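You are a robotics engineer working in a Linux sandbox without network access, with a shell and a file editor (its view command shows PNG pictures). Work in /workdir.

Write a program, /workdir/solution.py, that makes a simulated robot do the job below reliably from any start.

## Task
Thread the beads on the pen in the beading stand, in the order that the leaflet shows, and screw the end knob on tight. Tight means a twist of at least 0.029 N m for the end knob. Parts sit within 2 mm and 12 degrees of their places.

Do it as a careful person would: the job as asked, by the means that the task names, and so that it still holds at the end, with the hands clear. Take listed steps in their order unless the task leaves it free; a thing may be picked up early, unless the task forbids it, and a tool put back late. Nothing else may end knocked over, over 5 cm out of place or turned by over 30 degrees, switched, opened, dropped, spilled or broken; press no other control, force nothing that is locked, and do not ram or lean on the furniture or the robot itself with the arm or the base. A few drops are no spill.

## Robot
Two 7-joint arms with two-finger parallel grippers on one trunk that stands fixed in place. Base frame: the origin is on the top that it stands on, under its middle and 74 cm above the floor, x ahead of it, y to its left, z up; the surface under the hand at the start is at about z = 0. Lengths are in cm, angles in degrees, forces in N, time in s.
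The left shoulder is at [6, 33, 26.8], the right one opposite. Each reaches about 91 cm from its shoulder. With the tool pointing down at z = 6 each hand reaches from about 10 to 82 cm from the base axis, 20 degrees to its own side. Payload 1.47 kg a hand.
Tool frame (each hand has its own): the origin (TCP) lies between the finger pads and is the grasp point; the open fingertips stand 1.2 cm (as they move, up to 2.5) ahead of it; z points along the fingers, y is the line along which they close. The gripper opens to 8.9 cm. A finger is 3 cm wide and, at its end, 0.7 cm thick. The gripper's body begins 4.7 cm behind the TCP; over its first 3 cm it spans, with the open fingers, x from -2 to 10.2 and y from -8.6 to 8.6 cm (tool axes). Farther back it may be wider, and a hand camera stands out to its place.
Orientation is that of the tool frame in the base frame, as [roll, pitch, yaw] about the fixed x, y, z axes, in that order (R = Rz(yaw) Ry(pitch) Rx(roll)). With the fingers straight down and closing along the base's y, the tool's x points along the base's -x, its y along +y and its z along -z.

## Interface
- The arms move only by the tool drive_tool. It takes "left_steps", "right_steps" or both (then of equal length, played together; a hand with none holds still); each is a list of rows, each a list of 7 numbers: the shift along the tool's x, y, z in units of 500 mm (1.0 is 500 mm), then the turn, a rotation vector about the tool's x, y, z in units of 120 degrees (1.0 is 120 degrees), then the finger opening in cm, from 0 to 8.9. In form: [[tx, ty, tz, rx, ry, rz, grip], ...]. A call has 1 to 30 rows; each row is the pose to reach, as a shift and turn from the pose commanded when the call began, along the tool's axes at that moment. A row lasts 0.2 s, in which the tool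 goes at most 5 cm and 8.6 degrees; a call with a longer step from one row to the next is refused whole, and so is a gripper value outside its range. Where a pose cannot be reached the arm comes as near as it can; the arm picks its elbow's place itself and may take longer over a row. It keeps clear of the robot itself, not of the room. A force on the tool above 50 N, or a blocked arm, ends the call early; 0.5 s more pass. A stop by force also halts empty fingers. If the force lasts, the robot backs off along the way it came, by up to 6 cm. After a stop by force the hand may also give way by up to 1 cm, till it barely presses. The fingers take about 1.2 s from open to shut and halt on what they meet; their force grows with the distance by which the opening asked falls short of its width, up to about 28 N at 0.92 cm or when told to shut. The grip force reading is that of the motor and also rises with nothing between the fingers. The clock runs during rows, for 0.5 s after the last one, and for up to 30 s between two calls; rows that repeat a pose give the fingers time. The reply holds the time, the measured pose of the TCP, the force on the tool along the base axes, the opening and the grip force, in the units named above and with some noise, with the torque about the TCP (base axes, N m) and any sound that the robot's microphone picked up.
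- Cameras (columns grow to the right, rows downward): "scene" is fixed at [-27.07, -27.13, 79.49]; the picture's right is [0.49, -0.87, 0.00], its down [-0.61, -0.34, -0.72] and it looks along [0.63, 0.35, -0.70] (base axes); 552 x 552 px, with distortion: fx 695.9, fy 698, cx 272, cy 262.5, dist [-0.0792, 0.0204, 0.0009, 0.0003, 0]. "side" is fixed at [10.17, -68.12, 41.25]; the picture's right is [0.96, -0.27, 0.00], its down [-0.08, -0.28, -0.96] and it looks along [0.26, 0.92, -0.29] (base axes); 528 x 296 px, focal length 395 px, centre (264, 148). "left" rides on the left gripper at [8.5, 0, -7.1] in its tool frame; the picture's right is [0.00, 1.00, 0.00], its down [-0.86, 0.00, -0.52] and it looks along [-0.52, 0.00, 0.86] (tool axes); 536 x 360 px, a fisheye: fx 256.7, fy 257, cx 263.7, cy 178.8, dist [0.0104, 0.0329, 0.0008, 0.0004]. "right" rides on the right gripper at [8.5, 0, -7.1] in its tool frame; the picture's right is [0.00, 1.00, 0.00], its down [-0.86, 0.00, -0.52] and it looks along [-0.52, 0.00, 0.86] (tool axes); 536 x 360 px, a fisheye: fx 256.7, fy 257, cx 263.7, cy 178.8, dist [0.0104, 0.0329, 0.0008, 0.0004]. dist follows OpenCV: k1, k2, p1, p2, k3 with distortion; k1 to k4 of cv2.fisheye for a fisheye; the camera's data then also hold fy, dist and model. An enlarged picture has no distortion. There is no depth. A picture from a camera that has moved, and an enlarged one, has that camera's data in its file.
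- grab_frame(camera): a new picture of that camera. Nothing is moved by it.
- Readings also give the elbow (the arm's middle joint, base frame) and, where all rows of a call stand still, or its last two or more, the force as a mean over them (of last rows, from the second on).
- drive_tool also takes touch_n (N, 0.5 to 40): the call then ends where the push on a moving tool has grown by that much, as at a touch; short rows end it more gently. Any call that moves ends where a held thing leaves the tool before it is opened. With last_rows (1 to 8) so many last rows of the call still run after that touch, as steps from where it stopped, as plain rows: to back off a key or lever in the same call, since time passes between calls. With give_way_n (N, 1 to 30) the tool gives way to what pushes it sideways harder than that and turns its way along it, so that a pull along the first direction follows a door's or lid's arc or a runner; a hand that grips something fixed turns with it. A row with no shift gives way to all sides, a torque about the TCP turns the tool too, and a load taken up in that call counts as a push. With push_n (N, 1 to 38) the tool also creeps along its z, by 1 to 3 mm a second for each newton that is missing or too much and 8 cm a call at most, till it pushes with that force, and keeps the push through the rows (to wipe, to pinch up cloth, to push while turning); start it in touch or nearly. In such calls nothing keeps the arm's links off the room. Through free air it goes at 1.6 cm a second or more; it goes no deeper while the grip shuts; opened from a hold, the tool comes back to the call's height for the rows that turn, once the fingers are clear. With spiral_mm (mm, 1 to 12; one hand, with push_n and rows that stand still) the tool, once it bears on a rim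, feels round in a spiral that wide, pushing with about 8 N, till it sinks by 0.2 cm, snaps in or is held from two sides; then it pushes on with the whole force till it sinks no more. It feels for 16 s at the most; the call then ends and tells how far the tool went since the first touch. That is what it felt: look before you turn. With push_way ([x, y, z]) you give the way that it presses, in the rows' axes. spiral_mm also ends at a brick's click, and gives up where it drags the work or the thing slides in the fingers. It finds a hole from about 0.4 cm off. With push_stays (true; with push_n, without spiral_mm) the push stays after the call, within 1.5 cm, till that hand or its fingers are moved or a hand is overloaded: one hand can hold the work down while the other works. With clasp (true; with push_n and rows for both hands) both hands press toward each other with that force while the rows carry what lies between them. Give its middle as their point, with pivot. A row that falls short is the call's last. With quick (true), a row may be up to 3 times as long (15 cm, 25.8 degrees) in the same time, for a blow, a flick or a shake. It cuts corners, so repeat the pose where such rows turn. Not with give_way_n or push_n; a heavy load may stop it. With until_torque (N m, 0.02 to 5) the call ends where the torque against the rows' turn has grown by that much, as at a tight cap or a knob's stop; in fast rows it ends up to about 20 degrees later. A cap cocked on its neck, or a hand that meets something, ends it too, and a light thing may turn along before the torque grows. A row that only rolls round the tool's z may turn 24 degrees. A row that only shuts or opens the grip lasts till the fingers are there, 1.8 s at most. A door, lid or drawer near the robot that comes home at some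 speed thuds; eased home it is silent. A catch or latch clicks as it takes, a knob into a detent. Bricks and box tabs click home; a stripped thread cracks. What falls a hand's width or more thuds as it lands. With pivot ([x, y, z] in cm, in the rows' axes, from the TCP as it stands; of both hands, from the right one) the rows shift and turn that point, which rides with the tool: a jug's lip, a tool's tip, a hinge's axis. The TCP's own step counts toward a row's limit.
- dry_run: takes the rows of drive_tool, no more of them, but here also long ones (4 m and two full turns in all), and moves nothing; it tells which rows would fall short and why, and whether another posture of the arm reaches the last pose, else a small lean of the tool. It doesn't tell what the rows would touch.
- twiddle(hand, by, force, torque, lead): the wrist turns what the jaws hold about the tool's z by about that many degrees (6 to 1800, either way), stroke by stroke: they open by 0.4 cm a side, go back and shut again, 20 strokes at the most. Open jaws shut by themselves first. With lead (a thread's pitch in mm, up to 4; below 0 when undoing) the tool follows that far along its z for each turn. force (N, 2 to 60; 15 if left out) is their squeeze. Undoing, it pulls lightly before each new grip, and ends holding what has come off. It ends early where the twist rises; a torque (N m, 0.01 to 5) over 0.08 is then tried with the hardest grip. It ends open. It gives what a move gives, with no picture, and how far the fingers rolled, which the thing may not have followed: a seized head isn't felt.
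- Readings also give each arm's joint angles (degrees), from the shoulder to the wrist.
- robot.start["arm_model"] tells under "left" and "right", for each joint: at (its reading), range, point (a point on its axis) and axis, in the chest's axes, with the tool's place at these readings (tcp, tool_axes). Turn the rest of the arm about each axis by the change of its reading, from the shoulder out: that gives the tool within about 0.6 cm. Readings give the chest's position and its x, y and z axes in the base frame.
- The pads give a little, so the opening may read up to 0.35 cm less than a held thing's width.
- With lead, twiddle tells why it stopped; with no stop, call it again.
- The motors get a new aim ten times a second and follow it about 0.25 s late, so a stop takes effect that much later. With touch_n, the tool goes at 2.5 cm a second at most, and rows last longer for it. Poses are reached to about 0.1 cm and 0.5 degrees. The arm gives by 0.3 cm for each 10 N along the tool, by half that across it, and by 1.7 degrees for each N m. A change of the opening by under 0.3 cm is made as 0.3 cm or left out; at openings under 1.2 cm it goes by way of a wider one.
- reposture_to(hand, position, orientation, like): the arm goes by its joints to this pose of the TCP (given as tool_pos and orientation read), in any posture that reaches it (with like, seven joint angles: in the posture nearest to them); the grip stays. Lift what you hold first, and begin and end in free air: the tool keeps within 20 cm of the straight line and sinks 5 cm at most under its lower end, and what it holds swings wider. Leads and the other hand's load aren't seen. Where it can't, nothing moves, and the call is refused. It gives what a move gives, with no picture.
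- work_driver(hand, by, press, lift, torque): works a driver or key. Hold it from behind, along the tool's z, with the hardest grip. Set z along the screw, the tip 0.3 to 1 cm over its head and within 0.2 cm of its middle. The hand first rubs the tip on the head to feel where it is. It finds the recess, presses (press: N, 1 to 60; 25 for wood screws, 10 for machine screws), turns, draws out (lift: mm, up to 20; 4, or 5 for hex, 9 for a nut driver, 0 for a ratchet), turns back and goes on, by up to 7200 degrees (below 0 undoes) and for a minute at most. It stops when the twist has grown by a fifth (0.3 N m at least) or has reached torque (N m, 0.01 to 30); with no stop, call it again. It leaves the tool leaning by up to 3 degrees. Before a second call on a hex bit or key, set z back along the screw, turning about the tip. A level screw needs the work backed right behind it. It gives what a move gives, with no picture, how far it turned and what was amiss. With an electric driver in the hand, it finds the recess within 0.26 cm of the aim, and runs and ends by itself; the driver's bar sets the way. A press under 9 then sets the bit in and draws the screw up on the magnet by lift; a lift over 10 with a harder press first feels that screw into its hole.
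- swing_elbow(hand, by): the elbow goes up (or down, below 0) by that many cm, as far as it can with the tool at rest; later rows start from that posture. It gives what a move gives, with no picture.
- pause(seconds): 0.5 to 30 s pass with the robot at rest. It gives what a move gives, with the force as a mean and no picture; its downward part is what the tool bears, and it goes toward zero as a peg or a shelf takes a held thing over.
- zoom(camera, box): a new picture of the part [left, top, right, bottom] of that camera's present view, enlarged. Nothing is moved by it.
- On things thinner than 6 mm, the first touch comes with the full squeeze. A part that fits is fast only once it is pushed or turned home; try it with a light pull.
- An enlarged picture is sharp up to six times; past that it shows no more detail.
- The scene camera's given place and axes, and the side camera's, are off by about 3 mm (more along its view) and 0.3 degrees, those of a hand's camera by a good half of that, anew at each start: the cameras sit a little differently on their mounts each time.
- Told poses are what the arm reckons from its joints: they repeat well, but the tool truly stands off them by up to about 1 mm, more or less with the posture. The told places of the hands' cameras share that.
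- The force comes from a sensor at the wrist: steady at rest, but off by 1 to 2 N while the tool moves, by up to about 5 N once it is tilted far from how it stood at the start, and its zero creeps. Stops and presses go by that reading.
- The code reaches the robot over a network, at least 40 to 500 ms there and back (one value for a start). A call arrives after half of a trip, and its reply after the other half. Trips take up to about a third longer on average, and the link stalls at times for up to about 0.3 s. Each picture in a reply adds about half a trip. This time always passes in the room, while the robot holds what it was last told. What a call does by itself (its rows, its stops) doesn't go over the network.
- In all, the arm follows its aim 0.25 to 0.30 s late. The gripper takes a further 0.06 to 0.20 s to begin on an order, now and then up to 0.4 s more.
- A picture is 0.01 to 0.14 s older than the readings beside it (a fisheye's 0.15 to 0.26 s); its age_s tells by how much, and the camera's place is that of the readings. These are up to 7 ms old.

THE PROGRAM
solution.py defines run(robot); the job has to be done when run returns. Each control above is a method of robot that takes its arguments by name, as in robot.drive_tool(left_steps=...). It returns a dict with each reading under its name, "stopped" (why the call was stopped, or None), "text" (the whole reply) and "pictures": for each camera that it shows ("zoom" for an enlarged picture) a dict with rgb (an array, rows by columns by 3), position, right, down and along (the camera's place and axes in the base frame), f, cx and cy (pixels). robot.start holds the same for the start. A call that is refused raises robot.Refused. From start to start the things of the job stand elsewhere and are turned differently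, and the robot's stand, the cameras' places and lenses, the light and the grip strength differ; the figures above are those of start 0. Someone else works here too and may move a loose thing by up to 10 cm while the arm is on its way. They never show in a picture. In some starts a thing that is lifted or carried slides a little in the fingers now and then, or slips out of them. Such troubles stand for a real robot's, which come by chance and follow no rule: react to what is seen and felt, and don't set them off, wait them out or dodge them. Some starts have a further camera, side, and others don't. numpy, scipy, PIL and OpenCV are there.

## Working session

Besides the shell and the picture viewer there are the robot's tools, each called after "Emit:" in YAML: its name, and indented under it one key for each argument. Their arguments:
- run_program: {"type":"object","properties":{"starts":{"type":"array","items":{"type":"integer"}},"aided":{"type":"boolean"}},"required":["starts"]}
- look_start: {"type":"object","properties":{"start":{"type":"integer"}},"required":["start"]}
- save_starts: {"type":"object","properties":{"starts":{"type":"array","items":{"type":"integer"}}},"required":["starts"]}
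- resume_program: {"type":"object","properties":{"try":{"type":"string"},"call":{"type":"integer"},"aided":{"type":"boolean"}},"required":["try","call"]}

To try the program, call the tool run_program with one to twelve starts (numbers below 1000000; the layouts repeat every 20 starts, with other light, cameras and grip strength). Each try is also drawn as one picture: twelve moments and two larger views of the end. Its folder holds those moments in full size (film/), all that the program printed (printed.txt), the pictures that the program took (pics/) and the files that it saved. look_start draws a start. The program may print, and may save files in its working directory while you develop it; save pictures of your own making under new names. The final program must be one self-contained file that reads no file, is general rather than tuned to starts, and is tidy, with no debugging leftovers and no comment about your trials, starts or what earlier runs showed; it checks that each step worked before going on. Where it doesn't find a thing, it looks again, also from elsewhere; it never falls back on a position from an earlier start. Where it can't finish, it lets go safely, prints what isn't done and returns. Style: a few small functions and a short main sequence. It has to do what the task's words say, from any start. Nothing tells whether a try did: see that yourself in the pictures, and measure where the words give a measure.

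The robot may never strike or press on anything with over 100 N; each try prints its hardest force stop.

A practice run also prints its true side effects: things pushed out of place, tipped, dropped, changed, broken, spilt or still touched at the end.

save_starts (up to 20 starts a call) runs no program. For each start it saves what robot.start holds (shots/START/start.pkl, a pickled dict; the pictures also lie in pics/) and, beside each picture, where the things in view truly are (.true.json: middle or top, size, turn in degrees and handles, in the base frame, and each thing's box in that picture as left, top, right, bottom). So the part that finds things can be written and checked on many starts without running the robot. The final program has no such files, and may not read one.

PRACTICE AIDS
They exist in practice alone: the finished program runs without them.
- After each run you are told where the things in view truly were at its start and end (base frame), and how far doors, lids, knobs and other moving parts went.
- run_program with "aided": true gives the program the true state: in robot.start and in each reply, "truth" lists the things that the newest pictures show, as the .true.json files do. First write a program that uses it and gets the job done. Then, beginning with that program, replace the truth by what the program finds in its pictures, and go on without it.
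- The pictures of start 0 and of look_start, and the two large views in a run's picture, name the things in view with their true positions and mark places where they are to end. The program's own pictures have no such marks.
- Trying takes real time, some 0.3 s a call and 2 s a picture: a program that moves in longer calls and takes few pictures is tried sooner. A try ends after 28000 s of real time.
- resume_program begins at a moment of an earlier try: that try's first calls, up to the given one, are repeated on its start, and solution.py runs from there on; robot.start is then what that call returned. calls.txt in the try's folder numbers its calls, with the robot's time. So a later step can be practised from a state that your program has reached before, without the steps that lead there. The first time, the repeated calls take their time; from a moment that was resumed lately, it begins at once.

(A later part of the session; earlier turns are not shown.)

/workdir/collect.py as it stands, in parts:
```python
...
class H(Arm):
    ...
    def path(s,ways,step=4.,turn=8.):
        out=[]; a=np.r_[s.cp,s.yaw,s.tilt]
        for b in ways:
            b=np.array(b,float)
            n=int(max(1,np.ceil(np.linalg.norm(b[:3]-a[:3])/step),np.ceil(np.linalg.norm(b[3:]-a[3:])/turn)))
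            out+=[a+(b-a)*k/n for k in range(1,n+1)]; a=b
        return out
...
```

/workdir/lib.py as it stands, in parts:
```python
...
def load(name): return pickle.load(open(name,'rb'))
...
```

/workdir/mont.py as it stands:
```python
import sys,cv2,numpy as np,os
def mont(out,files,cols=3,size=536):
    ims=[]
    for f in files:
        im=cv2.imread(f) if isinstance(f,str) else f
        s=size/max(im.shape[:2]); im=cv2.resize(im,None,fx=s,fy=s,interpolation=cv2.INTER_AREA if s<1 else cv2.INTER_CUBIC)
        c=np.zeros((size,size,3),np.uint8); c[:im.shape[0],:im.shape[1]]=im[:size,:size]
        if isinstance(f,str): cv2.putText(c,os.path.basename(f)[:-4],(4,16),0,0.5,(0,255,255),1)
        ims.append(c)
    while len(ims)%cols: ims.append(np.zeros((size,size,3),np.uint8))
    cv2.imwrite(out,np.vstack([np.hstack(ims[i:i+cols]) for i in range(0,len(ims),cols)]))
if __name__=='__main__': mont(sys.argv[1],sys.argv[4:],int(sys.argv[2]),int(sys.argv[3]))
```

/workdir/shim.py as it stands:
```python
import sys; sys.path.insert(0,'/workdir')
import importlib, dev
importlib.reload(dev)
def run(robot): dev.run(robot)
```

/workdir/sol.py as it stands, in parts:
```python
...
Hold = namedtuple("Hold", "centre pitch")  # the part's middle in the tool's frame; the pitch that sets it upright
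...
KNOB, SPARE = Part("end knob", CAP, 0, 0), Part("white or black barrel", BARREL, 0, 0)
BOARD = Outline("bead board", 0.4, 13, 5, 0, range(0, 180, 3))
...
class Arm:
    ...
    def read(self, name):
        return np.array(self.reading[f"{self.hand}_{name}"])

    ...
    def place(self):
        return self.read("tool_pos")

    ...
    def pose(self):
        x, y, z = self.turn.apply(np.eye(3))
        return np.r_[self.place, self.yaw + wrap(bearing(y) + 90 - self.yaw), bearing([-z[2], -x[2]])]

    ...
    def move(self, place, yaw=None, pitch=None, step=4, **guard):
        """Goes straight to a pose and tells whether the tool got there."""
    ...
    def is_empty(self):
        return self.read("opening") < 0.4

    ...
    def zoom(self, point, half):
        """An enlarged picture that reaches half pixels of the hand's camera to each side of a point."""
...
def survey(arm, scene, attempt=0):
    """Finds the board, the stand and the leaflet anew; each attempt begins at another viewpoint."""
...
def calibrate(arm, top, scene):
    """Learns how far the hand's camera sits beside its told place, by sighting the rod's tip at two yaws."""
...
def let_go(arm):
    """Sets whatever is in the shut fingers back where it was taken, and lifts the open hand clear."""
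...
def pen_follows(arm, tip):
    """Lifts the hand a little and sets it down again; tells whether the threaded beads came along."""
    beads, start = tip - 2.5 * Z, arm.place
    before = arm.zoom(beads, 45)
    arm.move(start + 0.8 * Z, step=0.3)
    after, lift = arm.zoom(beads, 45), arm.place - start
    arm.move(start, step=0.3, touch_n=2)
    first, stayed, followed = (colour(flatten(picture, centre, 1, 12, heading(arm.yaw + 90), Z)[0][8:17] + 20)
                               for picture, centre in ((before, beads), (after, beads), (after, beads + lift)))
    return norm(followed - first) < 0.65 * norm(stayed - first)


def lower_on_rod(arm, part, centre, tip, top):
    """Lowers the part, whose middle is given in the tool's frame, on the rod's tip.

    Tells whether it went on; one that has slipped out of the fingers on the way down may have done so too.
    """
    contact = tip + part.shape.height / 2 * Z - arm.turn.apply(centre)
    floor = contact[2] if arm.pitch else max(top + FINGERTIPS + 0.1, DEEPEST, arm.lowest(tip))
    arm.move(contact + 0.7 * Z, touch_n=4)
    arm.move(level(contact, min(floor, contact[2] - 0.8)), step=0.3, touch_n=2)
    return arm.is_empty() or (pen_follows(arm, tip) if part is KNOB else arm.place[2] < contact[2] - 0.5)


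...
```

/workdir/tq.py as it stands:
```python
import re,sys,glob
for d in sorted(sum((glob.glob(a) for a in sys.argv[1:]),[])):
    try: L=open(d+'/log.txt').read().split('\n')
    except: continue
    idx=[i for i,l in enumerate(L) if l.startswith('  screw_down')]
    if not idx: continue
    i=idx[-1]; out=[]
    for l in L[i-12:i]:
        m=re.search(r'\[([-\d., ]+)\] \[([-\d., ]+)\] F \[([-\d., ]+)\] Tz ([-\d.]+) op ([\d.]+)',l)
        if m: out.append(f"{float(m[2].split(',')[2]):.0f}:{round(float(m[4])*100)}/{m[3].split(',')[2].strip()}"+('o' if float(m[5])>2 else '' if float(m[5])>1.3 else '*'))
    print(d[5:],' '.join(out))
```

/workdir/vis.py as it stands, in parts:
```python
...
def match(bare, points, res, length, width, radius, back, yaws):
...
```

View /workdir/v/m.png

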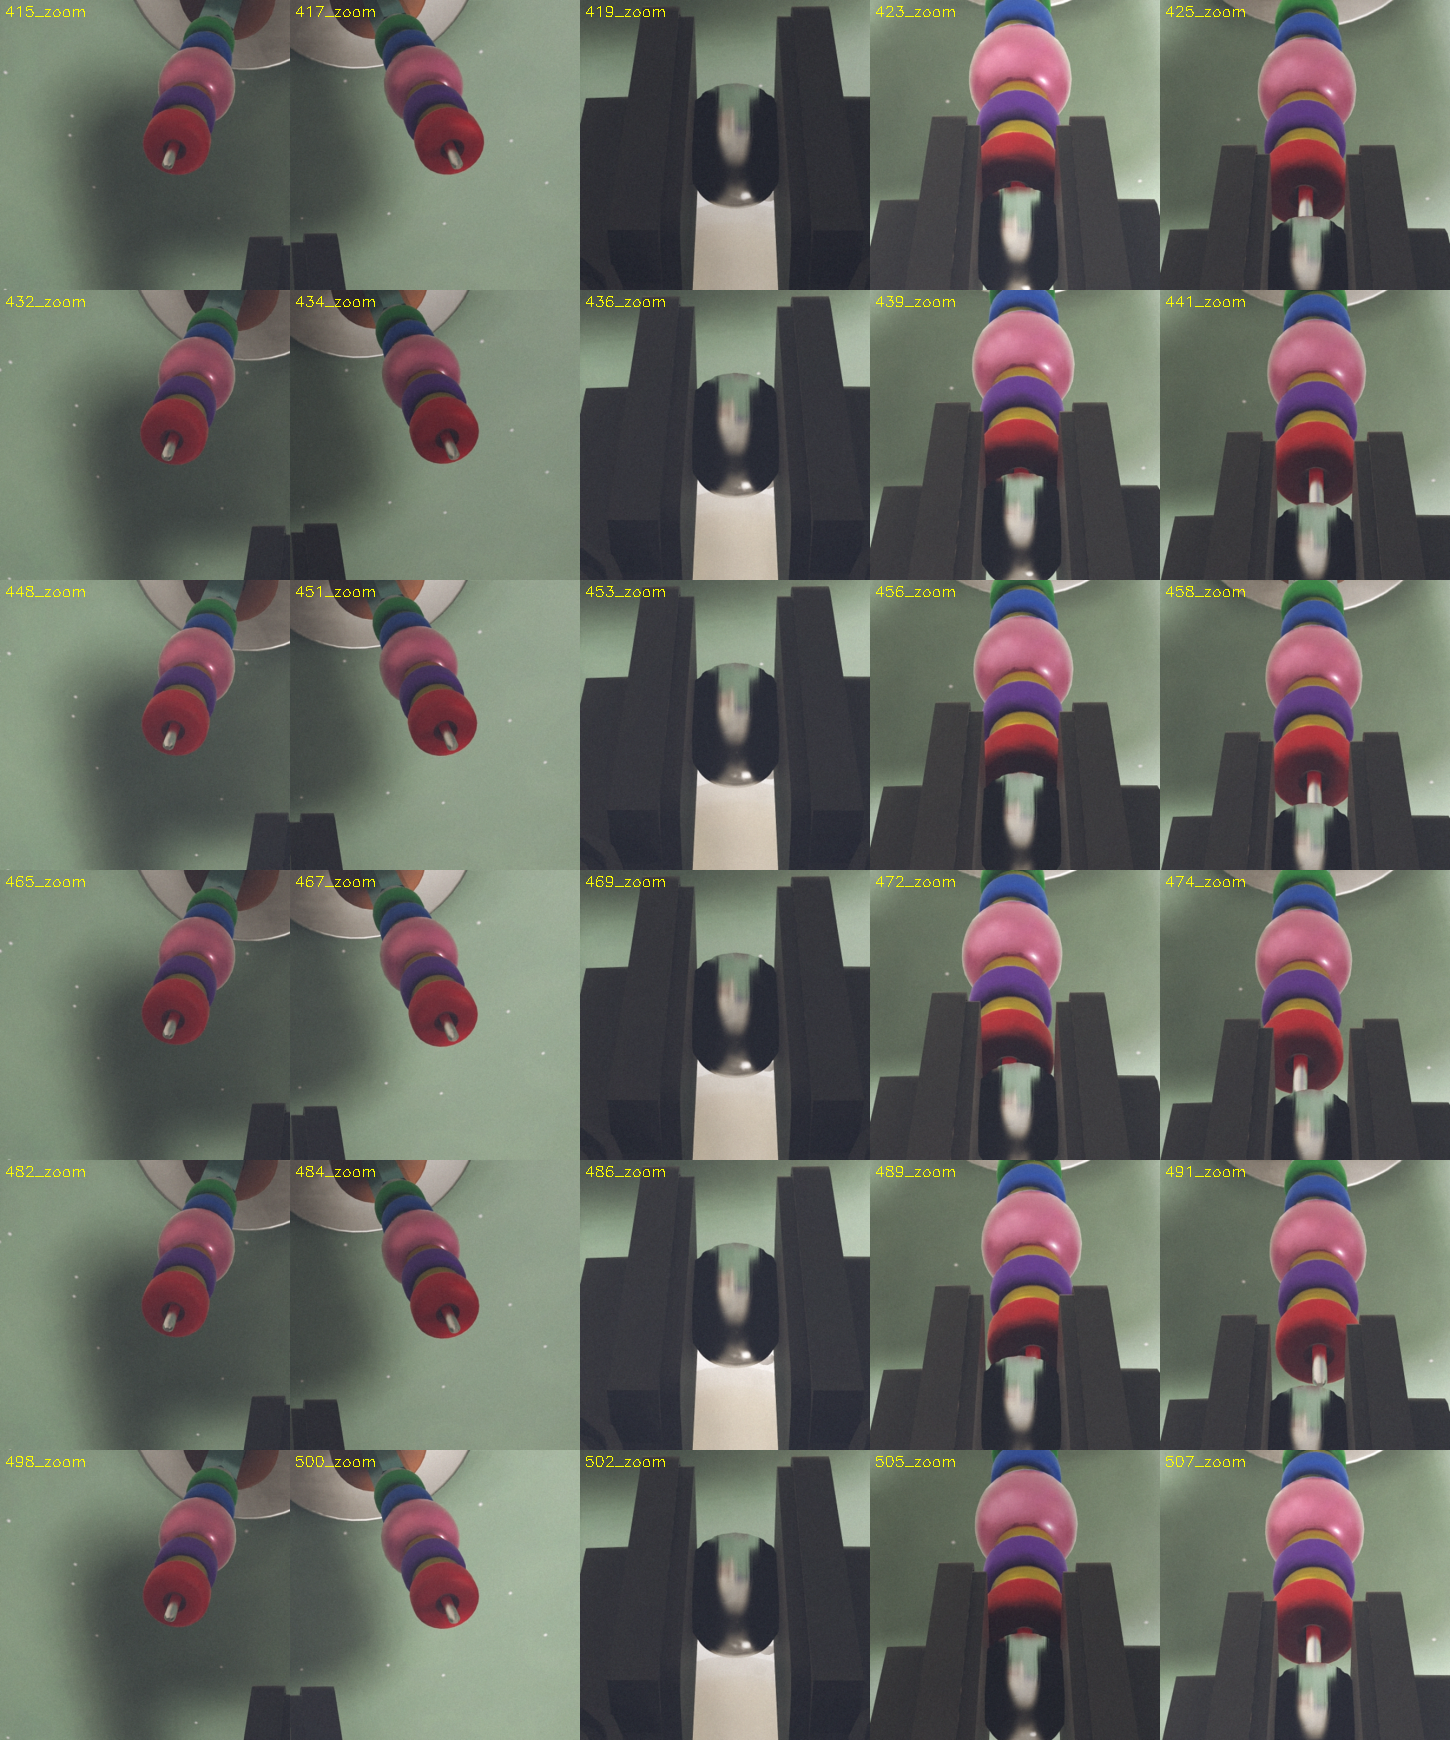

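```bash
cd /workdir && cat > t41.py <<'E'
import re,glob,numpy as np
for f in sorted(glob.glob('runs/03[679]*/log.txt')):
    L=open(f).read().split('\n')
    for i,l in enumerate(L):
        m=re.match(r'\s+seen_in_hand  end knob \(\[(.*?)\] 0\) = \[(.*?)\]',l)
        if m:
            out=[]
            for k in L[i+1:i+14]:
                d=re.search(r'drive \w t\S+ \[(.*?)\].*F \[(.*?)\]',k)
                if d: out.append(d[1].split(',')[2].strip()+('S' if 'STOP' in k else '')+'/'+d[2].split(',')[2].strip())
                if 'RATIO' in k: out.append(k.split()[1])
                if 'lower_on_rod' in k: out.append(k.split()[-1]); break
            print(f[5:17],m[2].split()[2],'contact',round(17.7+float(m[2].split()[2]),2),*out)
E
python3 t41.py; python3 - <<'E'
import json,glob
ps=sorted(glob.glob('/workdir/runs/040_start609/pics/*.json'),key=lambda p:int(p.split('/')[-1].split('_')[0]))
print(' '.join(p.split('/')[-1].split('_')[0]+p.split('_')[-1][0]+':%.1f'%json.load(open(p))['position'][2] for p in ps if 'true' not in p)[-1100:])
E
```

```text
036_start400 1.56 contact 19.26 19.89/-0.5 18.85S/-0.2 19.59/-1.1 18.91/0.0 0.771 8.737 True
036_start401 1.62 contact 19.32 20.05/-0.4 18.89S/0.5 19.67/-0.5 18.9/-0.6 0.277 7.299 True
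036_start402 1.62 contact 19.32 19.98/0.0 18.91S/0.6 19.7/-0.4 18.91/-0.2 1.657 8.487 True
036_start403 1.64 contact 19.34 20.08/-0.2 18.99S/0.7 19.76/-0.5 19.01/-0.6 0.737 9.07 True
036_start404 1.63 contact 19.33 20.01/-0.6 18.96S/-0.2 19.78/-1.3 18.95/0.9 0.911 5.781 True
036_start405 1.59 contact 19.29 19.99/-0.3 18.91S/-0.2 19.7/-1.0 18.88/-1.1 0.696 7.168 True
036_start406 1.55 contact 19.25 19.96/-1.0 18.85S/-0.8 19.65/-1.1 18.84/-1.1 0.927 8.955 True
036_start407 1.6 contact 19.3 19.96/-0.1 18.93S/0.3 19.71/-0.7 18.94/0.0 1.637 8.995 True
036_start408 1.65 contact 19.35 20.11/-0.3 18.95S/0.5 19.74/-0.8 18.98S/0.1 1.701 9.815 True
036_start409 1.63 contact 19.33 20.01/0.5 18.96S/1.2 19.71/0.2 18.95/0.1 0.497 7.97 True
037_start126 1.54 contact 19.24 19.93/0.1 18.87S/0.9 19.64/-0.7 18.9/-0.4 0.577 8.388 True
037_start205 1.59 contact 19.29 20.02/-0.3 18.83S/0.4 19.67/-1.0 18.84/0.1 0.573 7.536 True
037_start410 1.55 contact 19.25 19.94/-0.2 18.88S/0.5 19.63/-0.8 18.89/-0.2 0.448 10.029 True
037_start411 1.56 contact 19.26 20.0/0.1 18.85S/0.4 19.64/-0.9 18.86/-0.8 0.746 10.019 True
037_start412 1.6 contact 19.3 20.02/0.0 18.93S/0.7 19.74/-0.3 19.29S/-1.8 1.394 9.527 True
037_start413 1.58 contact 19.28 19.96/-0.5 18.92S/0.5 19.74/-0.9 18.9S/0.6 1.123 8.481 True
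037_start414 1.62 contact 19.32 20.02/-0.3 18.91S/0.3 19.69/-0.5 18.89/0.1 1.014 10.362 True
037_start415 1.54 contact 19.24 20.01/0.6 18.88S/0.9 19.71/-0.1 18.89/1.2 1.16 9.385 True
037_start416 1.6 contact 19.3 20.04/0.8 18.88S/1.5 19.7/0.1 18.88S/1.0 0.433 8.527 True
037_start417 1.58 contact 19.28 19.97/-0.5 18.94S/-0.1 19.72/-0.9 18.93/-0.1 0.713 9.616 True
037_start418 1.57 contact 19.27 19.99/-0.3 18.91S/-0.1 19.68/-1.3 18.93/-0.7 0.902 9.294 True
037_start419 1.55 contact 19.25 19.86/0.0 18.87S/0.2 19.65/-0.9 18.88/-0.2 0.539 9.883 True
039_start520 1.64 contact 19.34 20.02/0.2 18.94S/0.5 19.68/-0.5 19.03/0.0 1.761 8.292 True
039_start523 1.58 contact 19.28 19.94/-0.4 18.83S/-0.1 19.63/-1.3 18.82/-0.6 1.279 9.117 True
039_start525 1.63 contact 19.33 20.02/-0.1 18.95S/0.4 19.76/-0.6 18.96S/-1.5 1.315 6.794 True
 163z:20.3 165z:20.2 178z:31.0 180z:31.1 182z:31.0 190z:28.1 194l:48.0 195z:48.0 201z:20.3 203z:20.1 215z:31.0 217z:31.0 219z:31.1 227z:28.0 232l:48.0 233z:48.0 238z:20.2 240z:20.2 252z:31.1 254z:30.9 256z:31.0 264z:27.9 268l:48.0 269z:48.0 275z:20.2 277z:20.2 289z:31.0 291z:31.0 293z:31.1 300z:28.0 305l:48.0 306z:48.0 311z:20.2 313z:20.3 325z:31.1 327z:31.0 329z:31.1 336z:28.1 341l:48.0 342z:48.0 347z:20.3 349z:20.2 361z:31.1 363z:31.1 365z:31.0 372z:28.0 377l:48.0 378z:48.0 383z:20.2 385z:20.2 396z:31.1 399z:31.0 401z:31.1 404z:25.6 406z:26.3 413z:31.0 415z:31.0 417z:31.0 420z:25.6 422z:26.4 430z:30.9 432z:31.1 434z:31.0 437z:25.6 439z:26.4 446z:31.1 448z:31.1 450z:31.0 454z:25.7 456z:26.4 463z:31.1 465z:31.0 467z:31.0 470z:25.6 472z:26.4 479z:31.1 481z:30.9 484z:31.0 487z:25.6 489z:26.3 496z:31.0 498z:31.0 500z:31.1 503z:25.6 505z:26.4 519l:48.1 520z:48.1 525z:20.2 527z:20.2 535z:20.2 537z:20.3 544z:20.3 546z:20.3 553z:20.1 555z:20.2 560l:48.0 561z:48.0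 567z:27.4 569z:27.6 576z:27.5 578z:27.6 586z:27.5 588z:27.5 595z:27.5 597z:27.6 611z:31.1 613z:31.1 615z:31.0 618z:26.0 620z:26.8
```

```bash
cd /workdir && python3 - <<'E'
import json,glob,sys
sys.path.insert(0,'.')
from mont import mont
F=[]
for r in ['040_start600','040_start603','040_start609','041_start615']:
    ps=sorted(glob.glob(f'runs/{r}/pics/*_zoom.json'),key=lambda p:int(p.split('/')[-1].split('_')[0]))
    z=[json.load(open(p))['position'][2] for p in ps]
    i=[k for k in range(len(z)) if 25.3<z[k]<26.2][0]
    F+=[p[:-4]+'png' for p in ps[i-1:i+2]]
mont('v/m.png',[F[i+3*j] for i in range(3) for j in range(4)],4,330)
E
```

```text
(no output)
```

View /workdir/v/m.png

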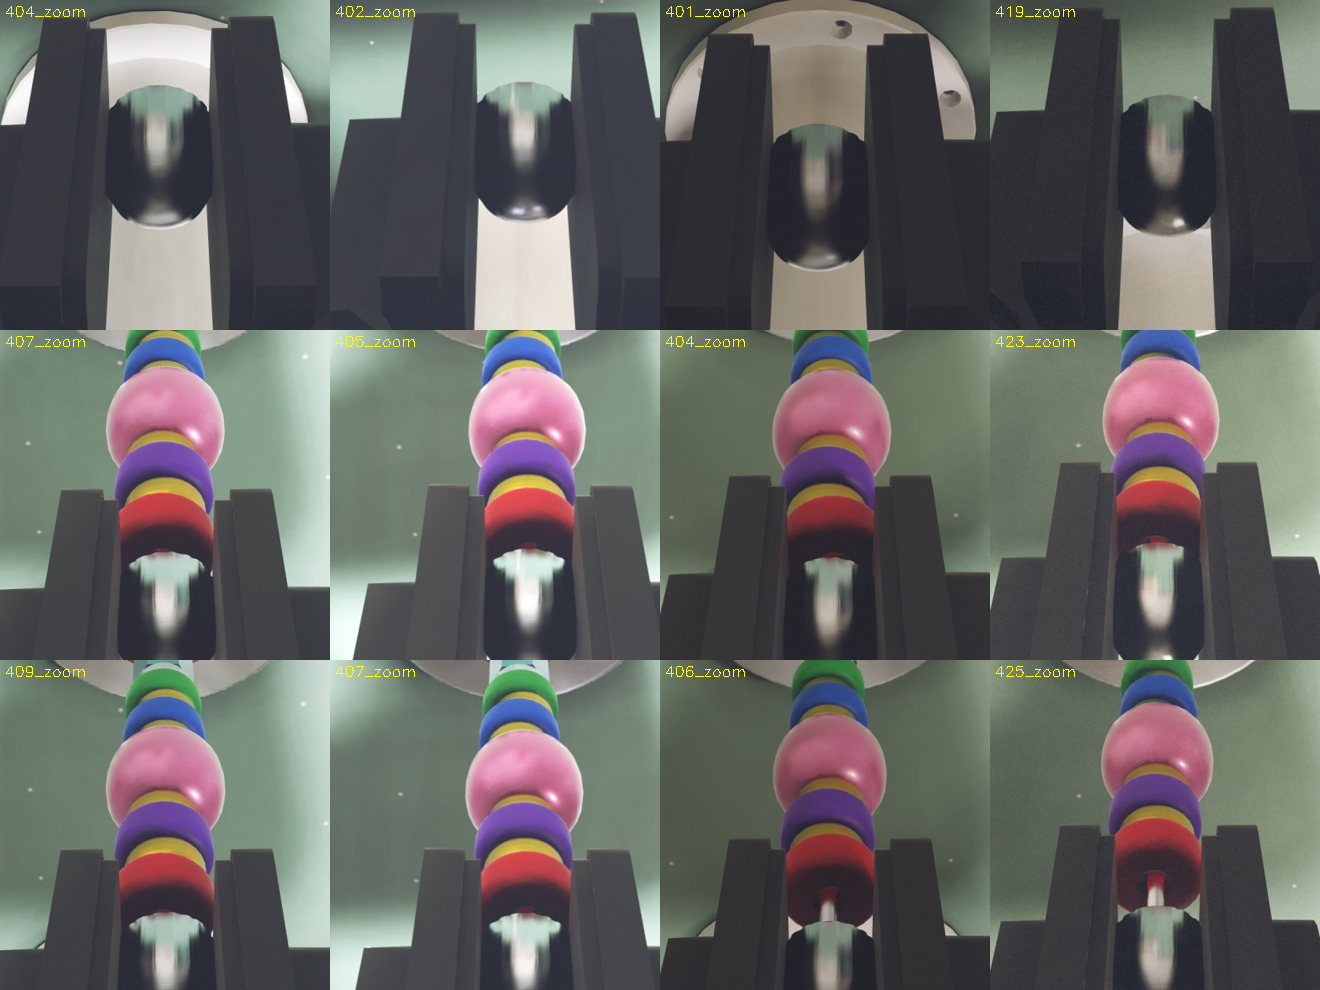

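```bash
cd /workdir && sed -n '352,384p' runs/041_start615/calls.txt | awk '{printf "%s:%s:%s ", $1,$2,substr($4,1,5)}'; cat > solution.py <<'E'
import numpy as np
def show(tag,r,robot):
    g=robot.grab_frame(camera='left')
    k=[t for t in g.get('truth',[]) if 'knob' in t['name']]
    print(tag,r['left_tool_pos'],r['left_orientation'],r['left_opening'],r['left_force'],r.get('stopped'),[{a:b for a,b in t.items() if a!='box'} for t in k])
def run(robot):
    show('at',robot.start,robot)
    r=robot.start
    dz=r['left_tool_pos'][2]-19.7
    if dz>3:
        return
    for i in range(3):
        r=robot.drive_tool(left_steps=[[0,0,-1/50,0,0,0,0]]*2); show('up',r,robot)
E
```

```text
352:467.0:zoom 353:468.3:drive 354:470.2:drive 355:471.1:drive 356:471.1:dry_r 357:473.0:drive 358:474.4:drive 359:474.6:zoom 360:476.0:drive 361:476.1:zoom 362:477.4:drive 363:479.1:drive 364:482.2:drive 365:484.2:drive 366:485.6:drive 367:487.5:drive 368:489.3:drive 369:489.4:dry_r 370:491.2:drive 371:492.3:drive 372:492.4:zoom 373:493.7:drive 374:493.8:zoom 375:495.1:drive 376:495.8:zoom 377:498.7:drive 378:500.6:drive 379:500.8:zoom 380:502.2:drive 381:502.4:zoom 382:503.9:drive 383:505.1:drive 384:506.1:drive 
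```

Emit:
resume_program:
  try: "runs/041_start615"
  call: 378
  aided: true

```text
start 615: the program ran to its end; ended at 504 s after 7 calls; force stops 0; side effects: bead knob is still touched; picture: runs/042_start615/film.png
truly, at the start (base frame, cm): beadable pen middle [28.0, 12.5, 9.2], turned -90.0 degrees; disc bead middle [24.7, -14.3, 2.6], turned 61.0 degrees; spacer bead middle [26.8, -1.1, 2.5], turned 61.0 degrees; disc bead middle [18.6, -15.7, 2.6], turned 61.0 degrees; spacer bead middle [24.8, -4.8, 2.5], turned 61.0 degrees; glitter ball bead middle [28.8, -7.0, 3.1], turned 61.0 degrees; spacer bead middle [22.7, -8.4, 2.5], turned 61.0 degrees; disc bead middle [20.5, -21.7, 2.6], turned 61.0 degrees; spacer bead middle [20.7, -12.1, 2.5], turned 61.0 degrees; disc bead middle [16.5, -19.4, 2.6], turned 61.0 degrees; end knob middle [30.9, -3.4, 2.9], turned 61.0 degrees; beading leaflet middle [56.1, 13.2, 13.3], turned -78.0 degrees; folded purple t-shirt middle [48.0, -37.9, 3.1], turned -89.0 degrees; folded purple t-shirt middle [49.0, -37.5, 1.0], turned -91.0 degrees; beading stand middle [28.0, 12.5, 2.6], turned -90.0 degrees; barrel bead middle [26.7, -10.7, 2.9], turned 61.0 degrees
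truly, at the end (base frame, cm): beadable pen middle [28.0, 12.5, 9.2], turned -89.0 degrees; disc bead middle [28.0, 12.5, 9.8], turned 84.0 degrees; disc bead middle [28.0, 12.5, 11.0], turned 98.0 degrees; glitter ball bead middle [28.0, 12.4, 12.8], turned 76.0 degrees; spacer bead middle [28.0, 12.5, 14.0], turned 72.0 degrees; disc bead middle [28.0, 12.5, 14.6], turned 117.0 degrees; spacer bead middle [28.0, 12.4, 15.2], turned 91.0 degrees; disc bead middle [28.0, 12.5, 15.8], turned -19.0 degrees; end knob middle [28.0, 12.4, 20.3], turned 70.0 degrees; beading stand middle [28.0, 12.5, 2.6], turned -90.0 degrees; barrel bead middle [26.7, -10.7, 2.9], turned 61.0 degrees; beading leaflet middle [56.1, 13.2, 13.3], turned -78.0 degrees; bead board middle [23.7, -11.4, 1.3], turned -119.0 degrees; barrel bead middle [22.6, -18.0, 2.9], turned 61.0 degrees
at [28.15, 12.38, 18.58] [-179.9, -0.1, -42.3] 1.2 [0.2, 0.0, 0.6] stopped in row 7 (left hand): the force on the tool changed by as much as was asked; the commanded pose now lies on the row's line, as far along as the tool got [{'name': 'end knob', 'centre': [28.1, 12.4, 17.3], 'size': [1.3, 1.3, 1.4], 'yaw': 70.0, 'tilt': 1, 'foot_top_z': [16.6, 18.1]}]
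up [28.13, 12.37, 19.6] [-180.0, -0.1, -42.3] 1.2 [0.7, 0.1, -0.1] None [{'name': 'end knob', 'centre': [28.1, 12.4, 18.3], 'size': [1.3, 1.3, 1.4], 'yaw': 70.0, 'tilt': 0, 'foot_top_z': [17.6, 19.1]}]
up [28.13, 12.37, 20.62] [-180.0, -0.2, -42.3] 1.2 [0.2, 0.1, -0.3] None [{'name': 'end knob', 'centre': [28.1, 12.4, 19.4], 'size': [1.3, 1.3, 1.4], 'yaw': 70.0, 'tilt': 0, 'foot_top_z': [18.7, 20.1]}]
up [28.11, 12.4, 21.56] [-180.0, -0.1, -42.3] 1.2 [0.7, 0.2, 0.5] None [{'name': 'end knob', 'centre': [28.0, 12.4, 20.3], 'size': [1.3, 1.3, 1.4], 'yaw': 70.0, 'tilt': 0, 'foot_top_z': [19.6, 21.0]}]
```

```bash
cd /workdir && cat > solution.py <<'E'
import numpy as np
def show(tag,r,robot):
    g=robot.grab_frame(camera='left')
    k=[t for t in g.get('truth',[]) if 'knob' in t['name']]
    print(tag,r['left_tool_pos'],r['left_opening'],r['left_force'],[(t['centre'],t['tilt'],round(r['left_tool_pos'][2]-t['centre'][2],2)) for t in k])
def run(robot):
    show('at',robot.start,robot)
    r=robot.drive_tool(left_steps=[[0,0,0,0,0,0,0]]); show('shut',r,robot)
    for d,n in ((0.5,1),(0.5,1),(1,2),(6,2),(12,3)):
        r=robot.drive_tool(left_steps=[[0,0,-d/50*(i+1)/n,0,0,0,0] for i in range(n)]+[[0,0,-d/50,0,0,0,0]]); show('up',r,robot)
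    for s in (1,-1,1,-1):
        r=robot.drive_tool(left_steps=[[0,s*4/50*(i+1),0,0,0,0,0] for i in range(3)]); show('side',r,robot)
E
```

```text
(no output)
```

Emit:
resume_program:
  try: "runs/041_start615"
  call: 365
  aided: true

```text
start 615: the program ran to its end; ended at 498 s after 21 calls; force stops 0; side effects: bead knob is still touched; picture: runs/043_start615/film.png
truly, at the start (base frame, cm): beadable pen middle [28.0, 12.5, 9.2], turned -90.0 degrees; disc bead middle [24.7, -14.3, 2.6], turned 61.0 degrees; spacer bead middle [26.8, -1.1, 2.5], turned 61.0 degrees; disc bead middle [18.6, -15.7, 2.6], turned 61.0 degrees; spacer bead middle [24.8, -4.8, 2.5], turned 61.0 degrees; glitter ball bead middle [28.8, -7.0, 3.1], turned 61.0 degrees; spacer bead middle [22.7, -8.4, 2.5], turned 61.0 degrees; disc bead middle [20.5, -21.7, 2.6], turned 61.0 degrees; spacer bead middle [20.7, -12.1, 2.5], turned 61.0 degrees; disc bead middle [16.5, -19.4, 2.6], turned 61.0 degrees; end knob middle [30.9, -3.4, 2.9], turned 61.0 degrees; beading leaflet middle [56.1, 13.2, 13.3], turned -78.0 degrees; folded purple t-shirt middle [48.0, -37.9, 3.1], turned -89.0 degrees; folded purple t-shirt middle [49.0, -37.5, 1.0], turned -91.0 degrees; beading stand middle [28.0, 12.5, 2.6], turned -90.0 degrees; barrel bead middle [26.7, -10.7, 2.9], turned 61.0 degrees
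truly, at the end (base frame, cm): beadable pen middle [28.0, 12.5, 9.2], turned -90.0 degrees; disc bead middle [28.0, 12.5, 9.8], turned 83.0 degrees; disc bead middle [28.0, 12.4, 11.0], turned 96.0 degrees; spacer bead middle [28.0, 12.5, 11.6], turned 81.0 degrees; glitter ball bead middle [28.0, 12.4, 12.8], turned 74.0 degrees; disc bead middle [28.0, 12.4, 14.6], turned 115.0 degrees; disc bead middle [28.0, 12.4, 15.8], turned -23.0 degrees; end knob middle [30.9, -3.3, 23.3], turned 56.0 degrees; barrel bead middle [26.7, -10.7, 2.9], turned 61.0 degrees; bead board middle [23.7, -11.4, 1.3], turned -119.0 degrees; barrel bead middle [22.6, -18.0, 2.9], turned 61.0 degrees; beading stand middle [28.0, 12.5, 2.6], turned -90.0 degrees; beading leaflet middle [56.1, 13.2, 13.3], turned -78.0 degrees; folded purple t-shirt middle [48.0, -37.9, 3.1], turned -89.0 degrees
at [30.87, -3.45, 4.49] 2.64 [0.2, 0.3, -0.4] [([30.9, -3.4, 2.9], 0, 1.59)]
shut [30.85, -3.44, 4.46] 1.23 [0.1, 0.3, 0.0] [([30.8, -3.4, 2.9], 1, 1.56)]
up [30.85, -3.4, 4.96] 1.23 [0.3, 0.3, -0.2] [([30.8, -3.4, 3.4], 1, 1.56)]
up [30.88, -3.52, 5.48] 1.23 [0.6, 0.1, -0.3] [([30.8, -3.5, 3.9], 1, 1.58)]
up [30.85, -3.47, 6.46] 1.23 [0.6, 0.1, 0.0] [([30.8, -3.4, 4.9], 1, 1.56)]
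up [30.93, -3.45, 12.51] 1.23 [0.6, 0.0, 0.1] [([30.9, -3.4, 10.9], 1, 1.61)]
up [30.98, -3.42, 24.5] 1.2 [-0.1, -0.1, 0.1] [([30.9, -3.4, 23.2], 1, 1.3)]
side [20.97, -10.15, 24.47] 1.2 [0.5, -0.3, -0.6] [([20.9, -10.1, 23.2], 1, 1.27)]
side [30.93, -3.43, 24.5] 1.2 [0.7, -0.1, -0.4] [([30.9, -3.4, 23.1], 1, 1.4)]
side [20.95, -10.19, 24.54] 1.2 [0.3, 0.4, -0.3] [([20.9, -10.1, 23.3], 1, 1.24)]
side [30.91, -3.33, 24.52] 1.2 [0.1, -0.2, -0.2] [([30.9, -3.3, 23.3], 1, 1.22)]
```

```bash
cd /workdir && cp sol.py sol_v10.py && python3 - <<'E'
s=open('sol.py').read()
def rep(a,b):
    global s
    assert s.count(a)==1,a
    s=s.replace(a,b)
rep('''    """Lifts the hand a little and sets it down again; tells whether the threaded beads came along."""
''','''    """Lifts the hand a little and tells whether the threaded beads came along; if so, it sets them down again."""
''')
rep('''    after, lift = arm.zoom(beads, 45), arm.place - start
    arm.move(start, step=0.3, touch_n=2)
''','''    after, rise = arm.zoom(beads, 45), arm.place - start
''')
rep('''(after, beads), (after, beads + lift)))
    return norm(followed - first) < 0.65 * norm(stayed - first)
''','''(after, beads), (after, beads + rise)))
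    if came_along := norm(followed - first) < 0.65 * norm(stayed - first):
        arm.move(start, step=0.3, touch_n=2)
    return came_along
''')
rep('''    Tells whether it went on; one that has slipped out of the fingers on the way down may have done so too.
''','''    Tells whether it went on; one that has slipped out of the fingers on the way down may have done so too.
    The knob has to catch on the thread, unless it has slid so far in that the fingertips meet the beads first.
''')
rep('''    return arm.is_empty() or (pen_follows(arm, tip) if part is KNOB else arm.place[2] < contact[2] - 0.5)
''','''    depth, on_beads = contact[2] - arm.place[2], not arm.pitch and arm.place[2] < floor
    if part is KNOB:
        return arm.is_empty() or (on_beads and depth > 0.25) or pen_follows(arm, tip)
    return arm.is_empty() or depth > 0.6
''')
open('sol.py','w').write(s)
E
sed -n '/^def pen_follows/,/^def set_on_rod/p' sol.py; cp shim.py solution.py; python3 - <<'E'
import re,glob,numpy as np
# depth reached by beads
D=[]
H={'disc':.75,'spacer':.5,'ball':1.78}
for f in sorted(glob.glob('/workdir/runs/03[6-9]*/log.txt')):
    z=None
    for l in open(f):
        d=re.search(r'drive \w t\S+ \[(.*?)\] \[(.*?)\]',l)
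        if d: z=float(d[1].split(',')[2]); p=float(d[2].split(',')[1])
        m=re.match(r'\s+lower_on_rod  \w+ (\w+) \[(.*?)\].*= (\w+)',l)
        if m and m[1]!='knob' and abs(p)<5: D.append((round(17+H[m[1]]/2+float(m[2].split()[2])-z,2),m[3]))
print(sorted(D)[:40])
E
```

```text
def pen_follows(arm, tip):
    """Lifts the hand a little and tells whether the threaded beads came along; if so, it sets them down again."""
    beads, start = tip - 2.5 * Z, arm.place
    before = arm.zoom(beads, 45)
    arm.move(start + 0.8 * Z, step=0.3)
    after, rise = arm.zoom(beads, 45), arm.place - start
    first, stayed, followed = (colour(flatten(picture, centre, 1, 12, heading(arm.yaw + 90), Z)[0][8:17] + 20)
                               for picture, centre in ((before, beads), (after, beads), (after, beads + rise)))
    if came_along := norm(followed - first) < 0.65 * norm(stayed - first):
        arm.move(start, step=0.3, touch_n=2)
    return came_along


def lower_on_rod(arm, part, centre, tip, top):
    """Lowers the part, whose middle is given in the tool's frame, on the rod's tip.

    Tells whether it went on; one that has slipped out of the fingers on the way down may have done so too.
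    The knob has to catch on the thread, unless it has slid so far in that the fingertips meet the beads first.
    """
    contact = tip + part.shape.height / 2 * Z - arm.turn.apply(centre)
    floor = contact[2] if arm.pitch else max(top + FINGERTIPS + 0.1, DEEPEST, arm.lowest(tip))
    arm.move(contact + 0.7 * Z, touch_n=4)
    arm.move(level(contact, min(floor, contact[2] - 0.8)), step=0.3, touch_n=2)
    depth, on_beads = contact[2] - arm.place[2], not arm.pitch and arm.place[2] < floor
    if part is KNOB:
        return arm.is_empty() or (on_beads and depth > 0.25) or pen_follows(arm, tip)
    return arm.is_empty() or depth > 0.6


def set_on_rod(arm, part, hold, top, scene):
[(0.02, 'False'), (0.16, 'False'), (0.17, 'False'), (0.17, 'False'), (0.17, 'False'), (0.18, 'False'), (0.18, 'False'), (0.19, 'False'), (0.73, 'True'), (0.75, 'True'), (0.77, 'True'), (0.77, 'True'), (0.77, 'True'), (0.79, 'True'), (0.79, 'True'), (0.8, 'True'), (0.8, 'True'), (0.8, 'True'), (0.8, 'True'), (0.81, 'True'), (0.82, 'True'), (0.82, 'True'), (0.83, 'True'), (0.83, 'True'), (0.84, 'True'), (0.84, 'True'), (0.84, 'True'), (0.85, 'True'), (0.85, 'True'), (0.85, 'True'), (0.86, 'True'), (0.86, 'True'), (0.86, 'True'), (0.86, 'True'), (0.88, 'True'), (0.88, 'True'), (0.88, 'True'), (0.88, 'True'), (0.89, 'True'), (0.9, 'True')]
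```

Emit:
run_program:
  starts: [615,609]

```text
start 615: the program ran to its end; ended at 704 s after 533 calls; force stops 0; side effects: none; picture: runs/044_start615/film.png
truly, at the start (base frame, cm): beadable pen middle [28.0, 12.5, 9.2], turned -90.0 degrees; disc bead middle [24.7, -14.3, 2.6], turned 61.0 degrees; spacer bead middle [26.8, -1.1, 2.5], turned 61.0 degrees; disc bead middle [18.6, -15.7, 2.6], turned 61.0 degrees; spacer bead middle [24.8, -4.8, 2.5], turned 61.0 degrees; glitter ball bead middle [28.8, -7.0, 3.1], turned 61.0 degrees; spacer bead middle [22.7, -8.4, 2.5], turned 61.0 degrees; disc bead middle [20.5, -21.7, 2.6], turned 61.0 degrees; spacer bead middle [20.7, -12.1, 2.5], turned 61.0 degrees; disc bead middle [16.5, -19.4, 2.6], turned 61.0 degrees; end knob middle [30.9, -3.4, 2.9], turned 61.0 degrees; beading leaflet middle [56.1, 13.2, 13.3], turned -78.0 degrees; folded purple t-shirt middle [48.0, -37.9, 3.1], turned -89.0 degrees; folded purple t-shirt middle [49.0, -37.5, 1.0], turned -91.0 degrees; beading stand middle [28.0, 12.5, 2.6], turned -90.0 degrees; barrel bead middle [26.7, -10.7, 2.9], turned 61.0 degrees
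truly, at the end (base frame, cm): beadable pen middle [28.0, 12.5, 9.2], turned -96.0 degrees; disc bead middle [28.0, 12.5, 9.8], turned 61.0 degrees; spacer bead middle [28.0, 12.5, 10.4], turned 51.0 degrees; disc bead middle [28.0, 12.5, 11.0], turned 87.0 degrees; spacer bead middle [28.0, 12.5, 11.6], turned 65.0 degrees; glitter ball bead middle [28.0, 12.5, 12.8], turned 61.0 degrees; spacer bead middle [28.0, 12.5, 14.0], turned 75.0 degrees; disc bead middle [28.0, 12.5, 14.6], turned 108.0 degrees; spacer bead middle [28.0, 12.5, 15.2], turned 81.0 degrees; disc bead middle [28.0, 12.5, 15.8], turned -32.0 degrees; end knob middle [28.0, 12.5, 16.9], turned 5.0 degrees; beading stand middle [28.0, 12.5, 2.6], turned -90.0 degrees; beading leaflet middle [56.1, 13.2, 13.3], turned -78.0 degrees; barrel bead middle [26.7, -10.7, 2.9], turned 61.0 degrees; bead board middle [23.7, -11.4, 1.3], turned -119.0 degrees; barrel bead middle [22.6, -18.0, 2.9], turned 61.0 degrees
The beads are threaded and the end knob is tight.

start 609: the program ran to its end; ended at 677 s after 523 calls; force stops 0; side effects: none; picture: runs/044_start609/film.png
truly, at the start (base frame, cm): beadable pen middle [18.0, 17.5, 9.2], turned -90.0 degrees; disc bead middle [22.0, -5.5, 2.6], turned 97.0 degrees; spacer bead middle [16.0, 6.5, 2.5], turned 97.0 degrees; disc bead middle [17.9, -10.2, 2.6], turned 97.0 degrees; spacer bead middle [16.5, 2.3, 2.5], turned 97.0 degrees; glitter ball bead middle [21.1, 2.8, 3.1], turned 97.0 degrees; spacer bead middle [17.0, -1.9, 2.5], turned 97.0 degrees; disc bead middle [23.0, -13.8, 2.6], turned 97.0 degrees; spacer bead middle [17.4, -6.0, 2.5], turned 97.0 degrees; disc bead middle [18.4, -14.4, 2.6], turned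 97.0 degrees; end knob middle [20.6, 7.0, 2.9], turned 97.0 degrees; beading leaflet middle [46.3, 5.4, 13.3], turned -97.0 degrees; folded purple t-shirt middle [38.0, -33.0, 3.1], turned -89.0 degrees; folded purple t-shirt middle [39.0, -32.5, 1.0], turned -91.0 degrees; barrel bead middle [21.5, -1.3, 2.9], turned 97.0 degrees; barrel bead middle [22.5, -9.7, 2.9], turned 97.0 degrees
truly, at the end (base frame, cm): beadable pen middle [18.0, 17.5, 9.2], turned -97.0 degrees; disc bead middle [18.0, 17.6, 9.8], turned 97.0 degrees; spacer bead middle [18.0, 17.5, 10.4], turned 9.0 degrees; disc bead middle [18.0, 17.5, 11.0], turned 99.0 degrees; spacer bead middle [18.0, 17.5, 11.6], turned 42.0 degrees; glitter ball bead middle [18.0, 17.6, 12.8], turned 102.0 degrees; spacer bead middle [18.0, 17.5, 14.0], turned 47.0 degrees; disc bead middle [18.0, 17.6, 14.6], turned 90.0 degrees; spacer bead middle [18.0, 17.6, 15.2], turned 103.0 degrees; disc bead middle [18.0, 17.6, 15.8], turned 123.0 degrees; end knob middle [18.0, 17.5, 16.9], turned 44.0 degrees; beading stand middle [18.0, 17.5, 2.6], turned -90.0 degrees; barrel bead middle [21.8, -1.2, 2.9], turned 97.0 degrees; bead board middle [19.8, -3.6, 1.3], turned -83.0 degrees; beading leaflet middle [46.3, 5.4, 13.3], turned -97.0 degrees; barrel bead middle [22.7, -9.5, 2.9], turned 97.0 degrees
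The beads are threaded and the end knob is tight.
```

```bash
cd /workdir && sed -i 's#runs/03\[679\]\*#runs/044*#' t41.py && python3 t41.py; python3 tq.py 'runs/044*' | cut -c1-200; for s in 615 609; do sed -n '/^fasten>/,/^screw_down>/p' runs/044_start$s/log.txt | grep -E "pick  |op 1\.[12]|fit_shape \(\) CAP" | cut -c1-125 | sed 's/ F .*op/ op/'; done
```

```text
044_start609 1.63 contact 19.33 20.03/-0.1 18.94S/0.2 19.69/-0.6 1.299 8.933 19.01/-0.3 True
044_start615 1.62 contact 19.32 20.04/0.3 18.9S/0.5 19.69/-0.5 1.342 8.868 18.94/-0.4 True
044_start609 -82:-1/3.1* -112:0/2.8* -142:0/3.3* -142:-1/0.3o 38:-2/-0.2o 38:-1/-0.2* 38:-1/2.2* 8:2/2.5* -7:2/3.1* -22:5/2.9* -37:5/2.8* -37:-1/-0.3o
044_start615 -73:0/3.3* -103:1/3.1* -133:3/3.5* -133:1/-0.5o 47:2/0.4o 47:2/0.4* 47:2/2.9* 32:2/2.6* 2:4/3.5* -13:6/3.1* -28:7/2.7* -28:-1/0.1o
    #366 drive l t487.1 [30.83, -3.33, 4.52] [-179.8, -0.1, -55.9] op 1.23 j [ 34  14  21 135 -10  
    #367 drive l t489.0 [30.79, -3.35, 6.52] [-179.8, -0.1, -55.9] op 1.23 j [ 33  11  22 135  -8  
    #368 drive l t490.8 [30.86, -3.31, 24.05] [179.7, 0.0, -55.9] op 1.23 j [ 31  -6  24 122   3  
  pick  end knob  = ([-0.01  0.03  1.62] 0)
    #370 drive l t492.7 [28.02, 12.74, 23.96] [-179.8, 0.2, -43.0] op 1.23 j [ 29 -35  11 146   7  
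    #371 drive l t494.0 [25.31, 9.72, 24.01] [-180.0, -0.3, -42.5] op 1.23 j [ 32 -36  16 146  10  
    #373 drive l t495.4 [30.77, 15.63, 23.97] [-180.0, 0.1, -42.7] op 1.23 j [ 27 -34   7 145   4  
    #375 drive l t496.8 [27.92, 12.58, 24.01] [-180.0, 0.1, -42.7] op 1.23 j [ 29 -35  12 146   7
    #377 drive l t500.0 [28.0, 12.51, 20.04] [-180.0, 0.1, -42.7] op 1.23 j [ 29 -33  12 151   8  62
    #378 drive l t501.8 [28.1, 12.48, 18.9] [179.7, -0.3, -43.2] op 1.23 j [ 30 -32  12 152   8  59 
    #380 drive l t503.4 [28.04, 12.49, 19.69] [-179.7, 0.0, -42.7] op 1.23 j [ 29 -33  13 151   8
    #382 drive l t505.1 [28.09, 12.51, 18.94] [179.9, 0.2, -42.7] op 1.23 j [ 29 -32  13 152   8
    #358 drive l t467.7 [20.78, 7.14, 4.53] [-179.9, 0.0, -60.0] op 1.2 j [ 48 -10  13 164   5  2
    #359 drive l t469.5 [20.76, 7.17, 6.53] [-179.9, 0.0, -60.0] op 1.2 j [ 49 -15  13 163   6  3
    #360 drive l t471.3 [20.8, 7.13, 24.0] [-179.9, 0.2, -60.5] op 1.2 j [ 50 -35   8 146   5  6
  pick  end knob  = ([0.02 0.01 1.63] 0)
    #362 drive l t472.8 [17.98, 17.61, 23.92] [179.8, 0.0, -52.1] op 1.2 j [ 47 -61   4 159   3  
    #363 drive l t473.8 [14.86, 15.25, 24.01] [180.0, -0.1, -51.6] op 1.2 j [ 51 -61   9 158   8
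    #365 drive l t475.2 [21.11, 20.13, 24.02] [-179.9, -0.1, -52.1] op 1.2 j [ 44 -60  -2 158  -2
    #367 drive l t476.3 [18.03, 17.62, 24.0] [180.0, -0.1, -52.1] op 1.2 j [ 47 -61   3 159   3 
    #369 drive l t479.5 [17.87, 17.55, 20.03] [-179.9, 0.0, -51.6] op 1.2 j [ 47 -62   4 165   4
    #370 drive l t481.4 [17.89, 17.46, 18.94] [-179.9, 0.0, -52.1] op 1.2 j [ 48 -61   5 167   4 
    #372 drive l t482.9 [17.92, 17.46, 19.69] [179.8, 0.3, -52.1] op 1.2 j [ 47 -61   4 166   4 
    #374 drive l t484.5 [17.81, 17.48, 19.01] [-179.9, -0.1, -51.6] op 1.2 j [ 47 -62   5 167   
```

```bash
cd /workdir && cat > solution.py <<'E'
import sys; sys.path.insert(0,'/workdir')
import importlib, dev, numpy as np
importlib.reload(dev)
def main(S,robot,log,st):
    globals().update({k:v for k,v in S.items() if not k.startswith('__') and k!='run'})
    arm=Arm(robot,'left'); arm.yaw=0; arm.yaw=arm.pose[3]; arm.grip=0; scene={}
    S['WORK_AREA']=(23,-3); survey(arm,scene); calibrate(arm,16.13,scene); arm.last_grasp=np.r_[scene[BOARD].place+5*Z,arm.yaw,0]
    log('fasten>')
    tip=S['set_on_rod'](arm,KNOB,Hold(np.array([0,0,1.6]),0),16.13,scene)
    print(tip, tip is not None and S['screw_down'](arm,tip,scene)); let_go(arm)
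def run(robot): dev.run(robot,main)
E
grep -n "" runs/040_start609/calls.txt | sed -n '352,372p' | awk '{printf "%s:%s ", $1,substr($4,1,5)}'
```

```text
352:352:drive 353:353:drive 354:354:zoom 355:355:drive 356:356:zoom 357:357:drive 358:358:zoom 359:359:drive 360:360:drive 361:361:zoom 362:362:drive 363:363:zoom 364:364:drive 365:365:drive 366:366:drive 367:367:dry_r 368:368:drive 369:369:drive 370:370:zoom 371:371:drive 372:372:zoom 
```

Emit:
resume_program:
  try: "runs/041_start615"
  call: 375

```text
start 615: the program ran to its end; ended at 731 s after 184 calls; force stops 0; side effects: none; picture: runs/045_start615/film.png
truly, at the start (base frame, cm): beadable pen middle [28.0, 12.5, 9.2], turned -90.0 degrees; disc bead middle [24.7, -14.3, 2.6], turned 61.0 degrees; spacer bead middle [26.8, -1.1, 2.5], turned 61.0 degrees; disc bead middle [18.6, -15.7, 2.6], turned 61.0 degrees; spacer bead middle [24.8, -4.8, 2.5], turned 61.0 degrees; glitter ball bead middle [28.8, -7.0, 3.1], turned 61.0 degrees; spacer bead middle [22.7, -8.4, 2.5], turned 61.0 degrees; disc bead middle [20.5, -21.7, 2.6], turned 61.0 degrees; spacer bead middle [20.7, -12.1, 2.5], turned 61.0 degrees; disc bead middle [16.5, -19.4, 2.6], turned 61.0 degrees; end knob middle [30.9, -3.4, 2.9], turned 61.0 degrees; beading leaflet middle [56.1, 13.2, 13.3], turned -78.0 degrees; folded purple t-shirt middle [48.0, -37.9, 3.1], turned -89.0 degrees; folded purple t-shirt middle [49.0, -37.5, 1.0], turned -91.0 degrees; beading stand middle [28.0, 12.5, 2.6], turned -90.0 degrees; barrel bead middle [26.7, -10.7, 2.9], turned 61.0 degrees
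truly, at the end (base frame, cm): beadable pen middle [28.0, 12.5, 9.2], turned -97.0 degrees; disc bead middle [28.0, 12.5, 9.8], turned 76.0 degrees; spacer bead middle [28.0, 12.5, 10.4], turned 47.0 degrees; disc bead middle [28.0, 12.4, 11.0], turned 89.0 degrees; spacer bead middle [28.0, 12.5, 11.6], turned 73.0 degrees; glitter ball bead middle [28.0, 12.5, 12.8], turned 67.0 degrees; spacer bead middle [28.0, 12.5, 14.0], turned 63.0 degrees; disc bead middle [28.0, 12.5, 14.6], turned 107.0 degrees; spacer bead middle [28.0, 12.5, 15.2], turned 80.0 degrees; disc bead middle [28.0, 12.5, 15.8], turned -32.0 degrees; end knob middle [28.0, 12.5, 16.9], turned 16.0 degrees; beading stand middle [28.0, 12.5, 2.6], turned -90.0 degrees; barrel bead middle [26.7, -10.7, 2.9], turned 61.0 degrees; beading leaflet middle [56.1, 13.2, 13.3], turned -78.0 degrees; bead board middle [23.7, -11.4, 1.3], turned -119.0 degrees; barrel bead middle [22.6, -18.0, 2.9], turned 61.0 degrees
[28.   12.52 17.  ] True
```

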